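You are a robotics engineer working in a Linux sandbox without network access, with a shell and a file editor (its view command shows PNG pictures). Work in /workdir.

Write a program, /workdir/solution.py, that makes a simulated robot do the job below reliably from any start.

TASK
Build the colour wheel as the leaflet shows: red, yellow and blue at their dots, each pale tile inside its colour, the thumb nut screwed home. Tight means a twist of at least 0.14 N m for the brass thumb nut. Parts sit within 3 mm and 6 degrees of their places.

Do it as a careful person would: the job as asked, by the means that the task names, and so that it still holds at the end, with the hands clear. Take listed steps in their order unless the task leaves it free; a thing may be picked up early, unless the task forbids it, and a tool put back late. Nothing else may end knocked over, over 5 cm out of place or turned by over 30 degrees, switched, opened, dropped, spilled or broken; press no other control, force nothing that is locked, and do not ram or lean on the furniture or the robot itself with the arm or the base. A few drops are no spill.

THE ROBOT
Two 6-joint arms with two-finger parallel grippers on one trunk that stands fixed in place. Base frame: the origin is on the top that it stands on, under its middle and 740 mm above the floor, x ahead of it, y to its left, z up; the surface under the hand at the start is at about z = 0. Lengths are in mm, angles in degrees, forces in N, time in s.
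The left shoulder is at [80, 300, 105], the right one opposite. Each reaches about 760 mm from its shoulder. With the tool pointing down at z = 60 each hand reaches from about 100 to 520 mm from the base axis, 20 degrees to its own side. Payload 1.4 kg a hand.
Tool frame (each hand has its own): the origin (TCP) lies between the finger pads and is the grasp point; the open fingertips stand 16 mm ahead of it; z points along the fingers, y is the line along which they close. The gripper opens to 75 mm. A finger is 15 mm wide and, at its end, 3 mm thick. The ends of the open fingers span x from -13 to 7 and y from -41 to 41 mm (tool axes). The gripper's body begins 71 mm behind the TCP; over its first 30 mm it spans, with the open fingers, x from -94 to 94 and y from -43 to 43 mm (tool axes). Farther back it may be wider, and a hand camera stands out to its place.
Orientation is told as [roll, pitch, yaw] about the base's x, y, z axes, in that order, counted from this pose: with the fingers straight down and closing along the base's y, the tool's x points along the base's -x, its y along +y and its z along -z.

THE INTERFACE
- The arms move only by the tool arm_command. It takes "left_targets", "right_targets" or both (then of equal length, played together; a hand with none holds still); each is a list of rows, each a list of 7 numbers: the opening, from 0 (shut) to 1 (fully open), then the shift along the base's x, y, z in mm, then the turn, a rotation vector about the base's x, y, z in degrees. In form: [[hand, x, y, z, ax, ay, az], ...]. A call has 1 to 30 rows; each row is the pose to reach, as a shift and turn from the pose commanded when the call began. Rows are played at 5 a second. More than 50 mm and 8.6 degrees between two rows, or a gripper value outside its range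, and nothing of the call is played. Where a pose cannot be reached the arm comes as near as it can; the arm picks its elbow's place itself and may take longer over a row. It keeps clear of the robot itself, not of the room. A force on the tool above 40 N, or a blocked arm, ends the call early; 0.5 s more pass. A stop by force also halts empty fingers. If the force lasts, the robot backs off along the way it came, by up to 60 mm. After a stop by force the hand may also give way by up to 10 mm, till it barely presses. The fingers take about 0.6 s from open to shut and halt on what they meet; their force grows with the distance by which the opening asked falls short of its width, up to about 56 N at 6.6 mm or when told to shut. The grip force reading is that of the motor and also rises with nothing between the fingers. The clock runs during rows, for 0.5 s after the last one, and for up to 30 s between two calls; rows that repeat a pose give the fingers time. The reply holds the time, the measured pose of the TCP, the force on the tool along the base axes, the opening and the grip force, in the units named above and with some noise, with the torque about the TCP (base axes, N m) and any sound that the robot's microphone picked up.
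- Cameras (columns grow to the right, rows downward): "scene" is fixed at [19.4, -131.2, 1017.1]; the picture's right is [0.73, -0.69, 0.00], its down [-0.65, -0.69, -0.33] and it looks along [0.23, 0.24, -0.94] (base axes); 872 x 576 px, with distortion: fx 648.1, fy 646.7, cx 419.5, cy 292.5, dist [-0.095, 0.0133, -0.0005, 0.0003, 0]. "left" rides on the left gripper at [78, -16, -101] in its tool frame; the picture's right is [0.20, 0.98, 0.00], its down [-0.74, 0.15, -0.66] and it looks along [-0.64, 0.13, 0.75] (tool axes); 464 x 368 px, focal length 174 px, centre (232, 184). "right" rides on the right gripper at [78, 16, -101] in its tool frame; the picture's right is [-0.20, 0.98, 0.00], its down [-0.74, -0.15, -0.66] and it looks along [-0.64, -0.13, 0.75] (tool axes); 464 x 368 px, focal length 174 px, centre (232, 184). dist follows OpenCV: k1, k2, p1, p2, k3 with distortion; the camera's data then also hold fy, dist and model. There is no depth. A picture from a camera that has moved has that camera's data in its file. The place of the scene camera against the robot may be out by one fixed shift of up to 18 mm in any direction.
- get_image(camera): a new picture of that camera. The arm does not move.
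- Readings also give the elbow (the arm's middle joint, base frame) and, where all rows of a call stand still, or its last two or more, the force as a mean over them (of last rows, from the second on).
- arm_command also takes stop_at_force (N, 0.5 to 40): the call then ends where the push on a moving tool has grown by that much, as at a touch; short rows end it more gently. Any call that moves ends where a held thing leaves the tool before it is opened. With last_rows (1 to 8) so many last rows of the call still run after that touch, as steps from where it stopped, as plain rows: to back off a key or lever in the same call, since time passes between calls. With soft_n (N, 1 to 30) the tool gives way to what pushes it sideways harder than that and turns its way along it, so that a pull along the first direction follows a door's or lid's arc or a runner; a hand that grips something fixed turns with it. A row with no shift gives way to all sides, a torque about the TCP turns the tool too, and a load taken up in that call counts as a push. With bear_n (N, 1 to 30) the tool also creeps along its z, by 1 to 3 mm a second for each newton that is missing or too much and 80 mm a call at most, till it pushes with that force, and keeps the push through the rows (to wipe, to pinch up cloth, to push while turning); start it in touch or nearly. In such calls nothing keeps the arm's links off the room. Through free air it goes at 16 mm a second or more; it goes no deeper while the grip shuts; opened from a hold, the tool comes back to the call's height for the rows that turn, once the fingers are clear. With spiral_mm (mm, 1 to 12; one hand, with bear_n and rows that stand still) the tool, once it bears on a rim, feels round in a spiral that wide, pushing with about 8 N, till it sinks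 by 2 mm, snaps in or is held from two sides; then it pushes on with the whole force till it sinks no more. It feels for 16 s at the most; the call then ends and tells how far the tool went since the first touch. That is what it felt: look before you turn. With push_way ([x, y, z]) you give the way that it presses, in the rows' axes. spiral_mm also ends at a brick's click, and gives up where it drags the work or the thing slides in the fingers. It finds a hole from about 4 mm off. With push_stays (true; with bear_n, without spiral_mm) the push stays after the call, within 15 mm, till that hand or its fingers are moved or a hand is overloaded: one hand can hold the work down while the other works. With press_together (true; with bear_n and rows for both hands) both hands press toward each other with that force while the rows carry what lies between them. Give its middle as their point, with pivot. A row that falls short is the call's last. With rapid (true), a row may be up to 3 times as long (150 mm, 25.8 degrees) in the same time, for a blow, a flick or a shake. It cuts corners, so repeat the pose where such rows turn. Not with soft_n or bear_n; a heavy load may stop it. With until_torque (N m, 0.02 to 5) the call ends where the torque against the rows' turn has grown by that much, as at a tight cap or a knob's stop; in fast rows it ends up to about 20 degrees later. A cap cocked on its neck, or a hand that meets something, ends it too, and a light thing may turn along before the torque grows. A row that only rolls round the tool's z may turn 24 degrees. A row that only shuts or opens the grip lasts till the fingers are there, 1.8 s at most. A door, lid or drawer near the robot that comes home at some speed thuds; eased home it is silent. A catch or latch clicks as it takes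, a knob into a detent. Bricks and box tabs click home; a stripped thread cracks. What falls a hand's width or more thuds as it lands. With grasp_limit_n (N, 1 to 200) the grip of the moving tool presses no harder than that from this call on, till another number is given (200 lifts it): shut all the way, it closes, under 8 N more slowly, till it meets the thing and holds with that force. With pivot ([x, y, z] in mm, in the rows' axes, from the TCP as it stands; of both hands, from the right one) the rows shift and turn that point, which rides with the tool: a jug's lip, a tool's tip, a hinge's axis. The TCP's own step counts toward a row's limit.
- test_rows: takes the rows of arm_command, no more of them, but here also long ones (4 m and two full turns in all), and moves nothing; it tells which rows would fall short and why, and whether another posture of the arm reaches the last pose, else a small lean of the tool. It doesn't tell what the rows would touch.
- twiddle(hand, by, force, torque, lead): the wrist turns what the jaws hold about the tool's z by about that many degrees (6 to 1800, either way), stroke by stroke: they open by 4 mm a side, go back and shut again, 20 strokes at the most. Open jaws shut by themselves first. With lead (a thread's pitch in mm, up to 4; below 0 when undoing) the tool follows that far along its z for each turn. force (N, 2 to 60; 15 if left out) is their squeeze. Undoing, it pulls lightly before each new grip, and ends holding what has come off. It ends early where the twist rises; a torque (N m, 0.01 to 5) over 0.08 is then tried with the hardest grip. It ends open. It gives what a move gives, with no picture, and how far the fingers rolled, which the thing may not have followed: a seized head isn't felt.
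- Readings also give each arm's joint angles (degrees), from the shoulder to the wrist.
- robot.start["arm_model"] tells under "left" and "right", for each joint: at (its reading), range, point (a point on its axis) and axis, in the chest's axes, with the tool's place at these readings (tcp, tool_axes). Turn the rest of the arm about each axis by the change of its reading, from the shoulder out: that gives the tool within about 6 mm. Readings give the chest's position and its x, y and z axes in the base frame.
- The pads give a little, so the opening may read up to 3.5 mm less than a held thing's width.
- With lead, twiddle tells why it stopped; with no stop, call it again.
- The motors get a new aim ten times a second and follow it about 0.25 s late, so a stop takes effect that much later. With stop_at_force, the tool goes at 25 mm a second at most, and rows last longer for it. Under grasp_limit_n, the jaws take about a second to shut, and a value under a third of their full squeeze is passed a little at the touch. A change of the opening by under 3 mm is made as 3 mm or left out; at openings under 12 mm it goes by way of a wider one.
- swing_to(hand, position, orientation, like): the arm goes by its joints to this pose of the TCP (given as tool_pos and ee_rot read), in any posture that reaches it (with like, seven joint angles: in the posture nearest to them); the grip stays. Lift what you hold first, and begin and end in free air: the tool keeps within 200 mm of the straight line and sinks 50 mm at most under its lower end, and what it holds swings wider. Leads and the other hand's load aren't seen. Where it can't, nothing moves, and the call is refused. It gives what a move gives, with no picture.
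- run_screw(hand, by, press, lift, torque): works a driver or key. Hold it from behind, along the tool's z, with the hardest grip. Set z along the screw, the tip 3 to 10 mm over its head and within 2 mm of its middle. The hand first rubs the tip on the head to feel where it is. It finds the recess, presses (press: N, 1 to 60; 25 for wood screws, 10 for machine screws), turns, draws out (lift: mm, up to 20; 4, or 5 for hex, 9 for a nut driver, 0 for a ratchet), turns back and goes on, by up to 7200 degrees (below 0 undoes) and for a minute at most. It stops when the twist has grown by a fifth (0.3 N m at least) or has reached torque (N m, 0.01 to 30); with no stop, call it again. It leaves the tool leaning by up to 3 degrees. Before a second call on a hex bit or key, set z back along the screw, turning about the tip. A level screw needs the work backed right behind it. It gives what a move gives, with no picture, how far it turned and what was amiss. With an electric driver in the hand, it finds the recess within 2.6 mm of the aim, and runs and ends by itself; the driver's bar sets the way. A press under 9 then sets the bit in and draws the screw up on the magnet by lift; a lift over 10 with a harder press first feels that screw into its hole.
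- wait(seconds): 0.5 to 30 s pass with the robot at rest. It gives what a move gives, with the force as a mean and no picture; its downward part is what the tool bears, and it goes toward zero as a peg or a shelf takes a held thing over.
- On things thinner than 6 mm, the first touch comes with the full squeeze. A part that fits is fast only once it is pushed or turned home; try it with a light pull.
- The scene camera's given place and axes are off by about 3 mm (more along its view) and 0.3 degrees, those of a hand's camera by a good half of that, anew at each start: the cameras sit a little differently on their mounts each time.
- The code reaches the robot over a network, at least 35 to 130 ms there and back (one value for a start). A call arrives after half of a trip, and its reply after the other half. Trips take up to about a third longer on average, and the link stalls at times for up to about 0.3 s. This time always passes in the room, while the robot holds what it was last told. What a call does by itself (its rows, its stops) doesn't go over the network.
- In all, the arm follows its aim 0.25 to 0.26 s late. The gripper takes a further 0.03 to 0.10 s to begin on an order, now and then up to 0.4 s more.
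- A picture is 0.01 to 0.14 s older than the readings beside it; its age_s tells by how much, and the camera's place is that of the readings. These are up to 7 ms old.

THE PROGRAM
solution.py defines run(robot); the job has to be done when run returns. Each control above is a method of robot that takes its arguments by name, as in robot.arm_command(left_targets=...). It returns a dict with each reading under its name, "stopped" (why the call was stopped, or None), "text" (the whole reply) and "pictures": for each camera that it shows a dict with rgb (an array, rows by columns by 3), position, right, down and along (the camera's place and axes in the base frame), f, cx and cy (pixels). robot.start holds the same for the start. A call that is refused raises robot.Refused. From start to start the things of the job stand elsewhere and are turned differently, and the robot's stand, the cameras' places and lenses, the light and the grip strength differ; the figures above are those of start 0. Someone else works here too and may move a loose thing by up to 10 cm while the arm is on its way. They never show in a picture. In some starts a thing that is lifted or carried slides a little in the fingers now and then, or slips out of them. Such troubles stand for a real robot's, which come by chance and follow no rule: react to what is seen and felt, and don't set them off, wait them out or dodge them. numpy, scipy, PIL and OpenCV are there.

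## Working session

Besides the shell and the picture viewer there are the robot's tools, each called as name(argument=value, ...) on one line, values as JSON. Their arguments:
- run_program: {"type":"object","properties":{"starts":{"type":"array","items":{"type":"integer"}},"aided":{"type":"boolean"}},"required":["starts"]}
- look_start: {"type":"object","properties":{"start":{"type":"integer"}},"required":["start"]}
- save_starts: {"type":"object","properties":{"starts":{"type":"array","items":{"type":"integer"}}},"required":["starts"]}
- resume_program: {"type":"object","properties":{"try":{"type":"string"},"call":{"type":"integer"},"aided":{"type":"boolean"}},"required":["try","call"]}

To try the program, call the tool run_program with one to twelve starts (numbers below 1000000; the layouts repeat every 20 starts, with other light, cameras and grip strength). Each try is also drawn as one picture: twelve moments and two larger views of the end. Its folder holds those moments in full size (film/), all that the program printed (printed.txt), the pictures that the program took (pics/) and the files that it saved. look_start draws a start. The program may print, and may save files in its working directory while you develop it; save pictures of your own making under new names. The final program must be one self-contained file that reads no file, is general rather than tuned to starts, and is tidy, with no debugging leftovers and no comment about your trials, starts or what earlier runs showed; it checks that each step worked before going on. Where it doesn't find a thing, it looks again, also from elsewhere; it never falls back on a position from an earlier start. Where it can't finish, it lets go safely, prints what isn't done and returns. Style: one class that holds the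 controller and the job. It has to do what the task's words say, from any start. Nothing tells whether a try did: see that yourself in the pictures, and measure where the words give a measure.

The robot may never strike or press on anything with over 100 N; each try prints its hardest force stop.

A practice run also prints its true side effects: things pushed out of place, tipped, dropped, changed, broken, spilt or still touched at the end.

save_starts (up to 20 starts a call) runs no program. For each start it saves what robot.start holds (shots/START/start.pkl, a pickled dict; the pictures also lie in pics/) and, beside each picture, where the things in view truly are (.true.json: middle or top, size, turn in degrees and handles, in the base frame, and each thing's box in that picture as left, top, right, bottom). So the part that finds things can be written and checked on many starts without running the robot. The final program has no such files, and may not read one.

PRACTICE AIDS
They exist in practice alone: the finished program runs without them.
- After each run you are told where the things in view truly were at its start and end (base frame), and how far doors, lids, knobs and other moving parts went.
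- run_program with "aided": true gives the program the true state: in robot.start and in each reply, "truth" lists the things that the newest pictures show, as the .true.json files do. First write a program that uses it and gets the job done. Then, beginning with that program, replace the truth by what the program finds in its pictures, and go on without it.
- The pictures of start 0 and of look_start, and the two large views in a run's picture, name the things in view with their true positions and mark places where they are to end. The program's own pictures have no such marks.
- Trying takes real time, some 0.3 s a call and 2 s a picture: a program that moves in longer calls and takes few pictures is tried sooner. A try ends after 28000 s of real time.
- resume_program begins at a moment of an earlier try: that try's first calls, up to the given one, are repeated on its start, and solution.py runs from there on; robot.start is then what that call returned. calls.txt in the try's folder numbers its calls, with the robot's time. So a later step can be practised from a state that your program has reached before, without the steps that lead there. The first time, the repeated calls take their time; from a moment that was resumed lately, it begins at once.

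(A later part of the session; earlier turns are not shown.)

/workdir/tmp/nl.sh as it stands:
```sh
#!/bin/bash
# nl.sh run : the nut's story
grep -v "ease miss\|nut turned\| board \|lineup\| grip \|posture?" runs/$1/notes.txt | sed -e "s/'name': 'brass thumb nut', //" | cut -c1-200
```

```bash
cd /workdir && python3 tmp/crop.py 036_start513 116 117 118 119 120 121 123 128 131 146 147 154 155 163 170 173 -m; tmp/nl.sh 036_start509 | sed -n '/before thumb nut/,/nut on/p' | grep -v "SEEK\|fallen?" | cut -c1-150 | head -170
```

```text
 728.4 c323 p111 CHECKPOINT before thumb nut
 728.4 c323 p111 PLAN thumb nut right cost 0.45 yaw -90.00 lean 0.00 relay False [358.93 -4.67]
 733.3 c325 p112 refit 0.95 74 [-0.22 0.74 0.62] z 3.93 tilt 0.77 [45.26 0.67 0.81 0.00] 1.79
 736.9 c327 p113 refit 0.77 70 [0.27 1.03 0.46] z 4.39 tilt 0.37 [42.98 0.71 0.63 0.00] 0.59
 743.8 c330 p113 shut 26.70 touched True z 2.90 seen 4.39 off [1.69 -0.33 0.86]
 745.5 c332 p114 SIDES [0.87 0.48] NUT
 745.5 c332 p114 ARRIVED {'centre': [431.0, -362.0, 32.0], 'size': [28.0, 28.0, 14.0], 'yaw': 85.0, 'tilt': 1, 'foot_top_z': [25.0, 39.0]}
 753.3 c334 p114 DROP 1 [363.56 -25.00 118.37] 14.84
 755.7 c336 p114 LOST thumb nut 0.00 [366.70 -23.78 93.34]
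 758.7 c338 p114 CHECKPOINT dropped
 761.0 c340 p115 POINTER 0.82 150 [-0.00 -0.31 -0.06] 4.35
 761.0 c340 p115 PLAN pointer right cost 0.53 yaw 0.00 lean 0.00 relay False [358.45 -4.47]
 766.1 c342 p116 refit 0.85 117 [2.35 0.84 -1.92] z 41.38 tilt 0.67 [21.90 0.13 0.23 0.00] 0.00
 769.9 c344 p117 refit 0.85 117 [-1.86 -0.41 0.22] z 41.60 tilt 0.21 [346.60 0.02 0.18 0.00] 0.00
 780.0 c348 p117 shut 24.90 touched False z 41.60 seen 41.60 off [-0.14 -0.23 3.13]
 794.1 c354 p119 SLIPPED pointer 26.00 [0.03 -0.12 15.96 -0.01 0.08 -0.03]
 798.3 c355 p119 LOWERED pointer [0.82 -0.89 -2.25 -0.21 -0.22 -0.03]
 801.1 c358 p120 seated pointer 0.73 116 [0.33 0.22 -0.18 -0.05 0.10 0.05] 0.00 
 801.1 c358 p120 SEARCH thumb nut
 822.6 c366 p124 EXAMINED OVERTURNED [351.24 -65.79 23.25] true dz -1.6 tilt 180 at [352.0, -66.0, 28.0] yaw 60.0
 822.6 c366 p124 PLAN to turn right OVERTURNED 5.72 [306.51 -299.96] 40.00
 829.2 c368 p125 refit 0.87 113 [2.37 0.70 -0.23] z 23.03 tilt 1.38 [42.09 0.80 0.35 0.00] 0.06
 832.9 c370 p126 refit 0.87 113 [-0.64 -0.05 -1.79] z 21.22 tilt 1.20 [42.09 0.80 0.35 0.00] 0.06
 839.8 c373 p126 shut 26.10 touched True z 21.27 seen 21.22 off [-0.37 -0.30 -1.35]
 841.5 c375 p127 SIDES [0.50 0.89] OVERTURNED
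 856.2 c381 p128 POINTER 0.78 147 [0.27 -0.27 -0.04] -0.13
 856.2 c381 p128 PLAN turn right OVERTURNED 0.20 69.95
 860.6 c383 p129 refit 0.89 106 [-1.79 1.23 3.19] z 7.12 tilt 0.43 [42.09 0.80 0.35 0.00] 0.06
 864.1 c385 p130 refit 0.95 105 [0.54 0.13 0.71] z 7.83 tilt 0.12 [42.09 0.80 0.35 0.00] 0.06
 871.1 c388 p130 shut 26.70 touched True z 5.89 seen 7.83 off [0.15 0.19 0.20]
 887.8 c396 p132 POINTER 0.82 148 [-0.23 -0.15 -0.03] -0.22
 887.8 c396 p132 PLAN turn right ON_EDGE 0.20 69.95
 891.9 c398 p133 refit 0.87 98 [-2.16 -2.30 -0.53] z 7.30 tilt 0.17 [42.09 0.80 0.35 0.00] 0.06
 895.5 c400 p134 refit 0.88 104 [1.22 -0.19 -1.28] z 6.02 tilt 0.52 [42.09 0.80 0.35 0.00] 0.06
 902.9 c403 p134 shut 26.40 touched True z 5.71 seen 6.02 off [0.27 0.43 0.62]
 922.4 c412 p136 POINTER 0.73 147 [0.56 -0.13 -0.04] -0.04
 922.4 c412 p136 PLAN thumb nut right cost 0.38 yaw -150.00 lean 0.00 relay False [358.39 -4.83]
 930.2 c414 p137 refit 0.85 75 [-2.55 -0.67 -0.63] z 5.39 tilt 0.18 [45.60 0.69 0.81 0.00] 1.30
 933.8 c416 p138 refit 0.80 76 [0.82 0.68 0.36] z 5.75 tilt 0.10 [43.19 0.71 0.59 0.00] 0.62
 943.6 c420 p138 shut 26.40 touched True z 3.28 seen 5.75 off [-0.02 -0.86 -0.56]
 945.2 c422 p139 SIDES [0.89 0.45] NUT
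 945.2 c422 p139 ARRIVED {'centre': [305.0, -303.0, 37.0], 'size': [28.0, 28.0, 14.0], 'yaw': -151.0, 'tilt': 1, 'foot_top_z': [29.0, 44.0]}
 950.9 c423 p139 DROP 2 [349.09 -66.72 118.43] 20.17
 953.5 c425 p139 LOST thumb nut 0.00 [358.44 -67.91 102.47]
 956.5 c427 p139 CHECKPOINT dropped
 959.4 c429 p140 POINTER 0.76 145 [-0.16 -0.21 -0.04] 23.53
 959.4 c429 p140 PLAN pointer right cost 0.52 yaw 180.00 lean 0.00 relay False [358.33 -4.38]
 964.5 c431 p141 refit 0.81 116 [-1.03 0.82 -1.74] z 41.45 tilt 0.25 [223.87 0.24 0.22 0.00] 0.00
 968.3 c433 p142 refit 0.79 117 [-1.51 -0.04 -0.95] z 40.50 tilt 0.77 [224.95 0.18 0.21 0.00] 0.00
 971.2 c435 p143 refit 0.78 117 [3.02 -0.74 1.03] z 41.54 tilt 0.19 [229.10 0.13 0.24 0.00] 0.00
 981.4 c439 p143 shut 24.60 touched False z 41.54 seen 41.54 off [0.05 0.48 0.80]
1001.0 c446 p145 SLIPPED pointer 26.00 [-0.67 1.48 16.01 0.04 0.23 0.01]
1005.2 c447 p145 LOWERED pointer [-1.85 0.97 -0.26 -0.06 0.63 -0.09]
1008.2 c450 p146 seated pointer 0.77 117 [0.26 0.24 -0.03 -0.04 -0.09 -0.85] 0.00 
1008.2 c450 p146 SEARCH thumb nut
1041.4 c460 p151 EXAMINED ON_EDGE [395.66 -60.27 8.30] true dz 15.2 tilt 120 at [387.0, -64.0, 36.0] yaw -124.0
1041.4 c460 p151 PLAN to turn left ON_EDGE 57.23 [318.58 251.06] -90.00
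1054.2 c463 p152 refit 0.64 104 [-6.22 2.01 8.35] z 16.12 tilt 12.89 [35.61 0.87 0.32 0.00] 1.53
1061.0 c466 p153 refit 0.50 84 [1.93 -1.01 -2.83] z 13.78 tilt 16.44 [35.61 0.87 0.32 0.00] 1.53
1063.9 c467 p153 BLOCKED 17.67
1069.0 c469 p154 POINTER 0.77 114 [0.24 -0.04 -0.12] 37.59
1069.0 c469 p154 PLAN pointer right cost 0.71 yaw 0.00 lean 0.00 relay False [358.60 -4.33]
1078.9 c472 p155 refit 0.68 117 [-2.84 3.06 -1.45] z 43.16 tilt 0.36 [334.94 0.08 0.25 0.00] 0.00
1082.7 c474 p156 refit 0.79 117 [1.14 -0.37 -1.89] z 41.26 tilt 0.62 [303.36 0.04 0.19 0.00] 0.00
1092.9 c478 p156 shut 24.60 touched False z 41.26 seen 41.26 off [-0.35 -0.69 1.30]
1107.8 c484 p158 SLIPPED pointer 26.00 [0.29 -0.54 19.11 0.32 -0.17 -0.07]
1112.0 c485 p158 LOWERED pointer [0.90 -1.86 -2.61 -0.08 -0.47 0.03]
1114.8 c488 p159 seated pointer 0.76 117 [-0.08 -0.23 -0.19 -0.07 0.03 -0.10] 0.00 
1114.8 c488 p159 PLAN to turn left ON_EDGE 53.55 [318.58 251.06] 70.00
1126.0 c491 p160 refit 0.56 55 [1.82 9.89 11.30] z 24.98 tilt 32.86 [35.61 0.87 0.32 0.00] 1.53
1132.3 c494 p161 refit 0.52 85 [-4.31 -1.57 -5.42] z 17.98 tilt 38.34 [35.61 0.87 0.32 0.00] 1.53
1135.7 c496 p162 refit 0.54 84 [-12.87 -4.46 -5.71] z 5.06 tilt 44.63 [35.61 0.87 0.32 0.00] 1.53
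1139.5 c498 p163 refit 0.51 83 [-9.85 -2.46 0.38] z -1.80 tilt 50.03 [35.61 0.87 0.32 0.00] 1.53
1139.5 c498 p163 NO APPROACH
1144.6 c500 p164 POINTER 0.66 116 [-0.45 -0.36 -0.13] 6.65
1144.6 c500 p164 PLAN pointer right cost 0.57 yaw 0.00 lean 0.00 relay False [358.50 -4.71]
1154.4 c503 p165 refit 0.61 117 [-0.16 -0.62 0.40] z 44.93 tilt 0.18 [38.71 0.04 0.25 0.00] 0.00
1154.4 c503 p165 MOVED pointer
1154.4 c503 p165 SEARCH pointer
1347.4 c582 p195 PLAN pointer left cost 40.21 yaw 180.00 lean 0.00 relay True [160.00 -30.00]
1354.2 c584 p196 refit 0.81 115 [17.70 4.33 20.61] z 39.58 tilt 1.20 [15.46 0.18 0.23 0.00] 0.00
1360.8 c587 p197 refit 0.84 117 [0.45 1.18 2.29] z 41.86 tilt 1.40 [344.22 0.06 0.26 0.00] 0.00
1370.8 c591 p197 shut 24.90 touched False z 41.86 seen 41.86 off [-0.85 -0.10 -0.85]
1381.7 c597 p198 PLAN pointer right cost 0.42 yaw 180.00 lean 0.00 relay False [358.50 -4.71]
1391.9 c600 p199 refit 0.86 118 [6.02 -4.53 0.35] z -0.48 tilt 0.45 [15.59 0.06 0.24 0.00] 0.00
1398.8 c603 p200 refit 0.85 117 [-0.58 -0.15 0.32] z -0.15 tilt 0.21 [31.07 0.14 0.21 0.00] 0.00
1405.7 c606 p200 shut 24.90 touched True z 1.34 seen -0.15 off [0.17 -0.77 -0.05]
1426.5 c616 p204 SLIPPED pointer 26.00 [-0.27 0.32 17.83 -0.13 0.20 0.05]
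1430.7 c617 p204 LOWERED pointer [-1.43 0.84 -1.29 0.16 0.30 0.05]
1433.5 c620 p205 seated pointer 0.82 117 [0.49 0.01 -0.13 -0.03 0.05 0.31] 0.00 
1433.5 c620 p205 PLAN to turn left ON_EDGE 11.51 [318.58 251.06] 70.00
1449.2 c624 p206 refit 0.53 81 [-4.86 -7.53 -3.56] z -7.99 tilt 52.86 [35.61 0.87 0.32 0.00] 1.53
1456.0 c627 p207 refit 0.38 79 [6.57 -1.66 1.30] z -1.99 tilt 53.26 [35.61 0.87 0.32 0.00] 1.53
1458.9 c628 p207 BLOCKED 28.07
1464.2 c630 p208 POINTER 0.67 132 [0.52 -0.65 -0.08] 0.08
1464.2 c630 p208 PLAN to turn left ON_EDGE 15.43 [318.58 251.06] 70.00
1470.0 c632 p209 refit 0.52 79 [-4.33 -3.46 -1.28] z -12.27 tilt 54.89 [35.61 0.87 0.32 0.00] 1.53
1473.7 c634 p210 refit 0.45 78 [6.38 -0.27 3.42] z -5.08 tilt 51.94 [35.61 0.87 0.32 0.00] 1.53
1477.1 c636 p211 refit 0.44 81 [5.97 0.09 3.82] z -5.19 tilt 51.19 [35.61 0.87 0.32 0.00] 1.53
1480.4 c638 p212 refit 0.42 81 [5.64 0.32 3.26] z -5.79 tilt 50.95 [35.61 0.87 0.32 0.00] 1.53
1480.4 c638 p212 NO APPROACH
1485.5 c640 p213 POINTER 0.64 132 [0.52 -0.58 -0.07] 0.06
1485.5 c640 p213 PLAN to turn left ON_EDGE 19.09 [318.58 251.06] 70.00
1491.3 c642 p214 refit 0.55 80 [-6.13 -7.65 -7.43] z -21.40 tilt 57.29 [35.61 0.87 0.32 0.00] 1.53
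1498.3 c645 p215 refit 0.37 83 [24.49 4.35 2.56] z 0.44 tilt 56.49 [35.61 0.87 0.32 0.00] 1.53
1502.0 c647 p216 refit 0.27 81 [7.11 0.40 -0.77] z -15.84 tilt 52.93 [35.61 0.87 0.32 0.00] 1.53
1505.8 c649 p217 refit 0.54 80 [-2.11 -0.82 -3.77] z -25.18 tilt 59.19 [35.61 0.87 0.32 0.00] 1.53
1505.8 c649 p217 NO APPROACH
1510.6 c651 p218 POINTER 0.67 132 [0.61 -0.49 -0.12] 0.22
1510.6 c651 p218 PLAN to turn left ON_EDGE 17.40 [318.58 251.06] 70.00
1516.5 c653 p219 refit 0.68 44 [-18.95 2.78 7.04] z -37.95 tilt 60.75 [35.61 0.87 0.32 0.00] 1.53
1525.4 c656 p220 refit 0.68 34 [14.43 -3.24 -1.66] z -26.10 tilt 55.73 [35.61 0.87 0.32 0.00] 1.53
1529.5 c658 p221 refit 0.57 44 [0.04 -2.96 1.48] z -25.10 tilt 50.97 [35.61 0.87 0.32 0.00] 1.53
1533.8 c660 p222 refit 0.60 45 [11.10 -1.72 8.48] z -11.19 tilt 40.85 [35.61 0.87 0.32 0.00] 1.53
1533.8 c660 p222 NO APPROACH
1538.5 c662 p223 POINTER 0.69 132 [0.30 -0.47 -0.12] 0.20
1538.5 c662 p223 PLAN to turn left ON_EDGE 15.61 [318.58 251.06] 70.00
1544.1 c664 p224 refit 0.62 60 [-15.61 3.11 8.24] z -14.79 tilt 46.49 [35.61 0.87 0.32 0.00] 1.53
1551.8 c667 p225 refit 0.60 62 [-5.96 -1.91 -1.64] z -20.35 tilt 50.58 [35.61 0.87 0.32 0.00] 1.53
1555.7 c669 p226 refit 0.59 63 [-0.69 2.63 -1.21] z -21.23 tilt 52.29 [35.61 0.87 0.32 0.00] 1.53
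1559.7 c671 p227 refit 0.67 61 [3.23 -1.61 0.37] z -18.62 tilt 51.94 [35.61 0.87 0.32 0.00] 1.53
1559.7 c671 p227 NO APPROACH
1564.7 c673 p228 POINTER 0.62 132 [0.20 -0.61 -0.13] 0.13
1564.7 c673 p228 PLAN to turn right ON_EDGE 6.04 [306.51 -299.96] 40.00
1575.1 c676 p229 refit 0.52 101 [0.93 9.08 10.16] z -10.79 tilt 42.48 [35.61 0.87 0.32 0.00] 1.53
1581.6 c679 p230 refit 0.33 101 [0.03 3.40 -1.55] z -11.41 tilt 44.31 [35.61 0.87 0.32 0.00] 1.53
1585.0 c681 p231 refit 0.35 68 [0.05 2.41 -3.03] z -12.63 tilt 42.16 [35.61 0.87 0.32 0.00] 1.53
1588.3 c683 p232 refit 0.29 101 [0.21 3.71 -2.89] z -12.23 tilt 46.97 [35.61 0.87 0.32 0.00] 1.53
1591.2 c684 p232 BLOCKED 30.09
1595.1 c686 p233 POINTER 0.71 147 [-0.48 -0.33 -0.02] 0.21
1595.1 c686 p233 PLAN to turn right ON_EDGE 4.56 [306.51 -299.96] 30.00
1599.1 c688 p234 refit 0.49 102 [-7.30 0.73 -8.14] z -21.49 tilt 35.42 [35.61 0.87 0.32 0.00] 1.53
1599.1 c688 p234 MOVED thumb nut
1602.5 c690 p235 POINTER 0.77 149 [0.05 -0.35 -0.08] 0.24
1602.5 c690 p235 SEARCH thumb nut
1625.2 c698 p239 EXAMINED ON_EDGE [323.95 -61.61 -5.01] true dz 8.9 tilt 180 at [382.0, -85.0, 28.0] yaw -84.0
1625.2 c698 p239 PLAN to turn right ON_EDGE 59.40 [306.51 -299.96] 80.00
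1631.5 c700 p240 refit 0.47 96 [14.97 -8.25 3.17] z -2.24 tilt 14.58 [32.88 0.58 0.44 0.00] 6.17
1631.5 c700 p240 MOVED thumb nut
1635.5 c702 p241 POINTER 0.82 149 [-0.39 -0.37 -0.03] 0.16
1635.5 c702 p241 SEARCH thumb nut
1657.5 c710 p245 EXAMINED ON_EDGE None true dz -7.6 tilt 180 at [382.0, -85.0, 28.0] yaw -84.0
1681.4 c718 p249 EXAMINED ON_EDGE [382.83 -77.81 -2.91] true dz 7.5 tilt 180 at [382.0, -85.0, 28.0] yaw -84.0
1681.4 c718 p249 PLAN to turn left ON_EDGE 66.85 [318.58 251.06] -70.00
1694.1 c721 p250 refit 0.46 104 [22.83 -8.22 -6.09] z -8.92 tilt 30.46 [38.11 0.78 0.40 0.00] 0.24
1694.1 c721 p250 MOVED thumb nut
1698.1 c723 p251 POINTER 0.70 117 [-0.05 -0.37 -0.17] 10.17
1698.1 c723 p251 PLAN pointer right cost 0.57 yaw 180.00 lean 0.00 relay False [358.42 -4.43]
1711.3 c727 p252 refit 0.83 117 [-4.38 -0.32 -2.50] z 42.05 tilt 0.27 [214.78 0.18 0.19 0.00] 0.00
1715.1 c729 p253 refit 0.79 117 [-0.93 -0.22 -1.34] z 40.71 tilt 0.24 [230.28 0.21 0.19 0.00] 0.00
1718.0 c731 p254 refit 0.81 117 [-0.89 0.13 -0.26] z 40.45 tilt 0.61 [217.00 0.14 0.20 0.00] 0.00
1728.0 c735 p254 shut 24.90 touched False z 40.45 seen 40.45 off [-1.00 0.74 1.90]
1747.2 c742 p256 SLIPPED pointer 26.00 [-0.00 -2.32 21.33 -0.69 -0.02 -0.08]
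1751.5 c743 p256 LOWERED pointer [1.05 -2.43 20.17 -1.77 -0.84 -0.09]
1767.9 c750 p258 SLIPPED pointer 26.00 [-0.83 0.99 17.63 0.08 0.23 0.07]
1772.1 c751 p258 LOWERED pointer [-2.31 2.00 -3.98 0.57 0.75 0.27]
1774.9 c754 p259 seated pointer 0.79 117 [0.34 -0.05 -0.11 -0.08 -0.01 0.14] 0.00 
1774.9 c754 p259 SEARCH thumb nut
1830.5 c769 p266 EXAMINED ON_EDGE None true dz 2.8 tilt 180 at [381.0, -84.0, 28.0] yaw -84.0
1853.9 c777 p270 EXAMINED OVERTURNED [389.02 -87.63 18.97] true dz 8.6 tilt 180 at [381.0, -84.0, 28.0] yaw -84.0
1853.9 c777 p270 PLAN to turn left OVERTURNED 0.88 [318.58 251.06] 50.00
1861.4 c779 p271 refit 0.63 102 [-3.12 2.65 7.69] z 26.58 tilt 3.77 [38.90 0.71 0.45 0.00] 0.78
1864.8 c781 p272 refit 0.66 107 [-0.57 -1.21 -2.84] z 23.66 tilt 3.68 [38.90 0.71 0.45 0.00] 0.78
1871.8 c784 p272 shut 26.70 touched True z 22.82 seen 23.66 off [-1.39 0.35 -2.30]
1873.4 c786 p273 SIDES [0.60 0.78] OVERTURNED
1891.3 c793 p274 POINTER 0.76 100 [0.34 -0.72 -0.09] -0.01
1891.3 c793 p274 PLAN turn left OVERTURNED 0.17 -69.88
1895.1 c795 p275 refit 0.88 107 [-3.66 0.49 2.46] z 2.50 tilt 0.15 [38.90 0.71 0.45 0.00] 0.78
1901.5 c798 p276 refit 0.90 106 [1.84 -1.06 1.98] z 4.47 tilt 0.19 [38.90 0.71 0.45 0.00] 0.78
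1908.5 c801 p276 shut 26.70 touched True z 5.26 seen 4.47 off [1.31 0.19 0.13]
```

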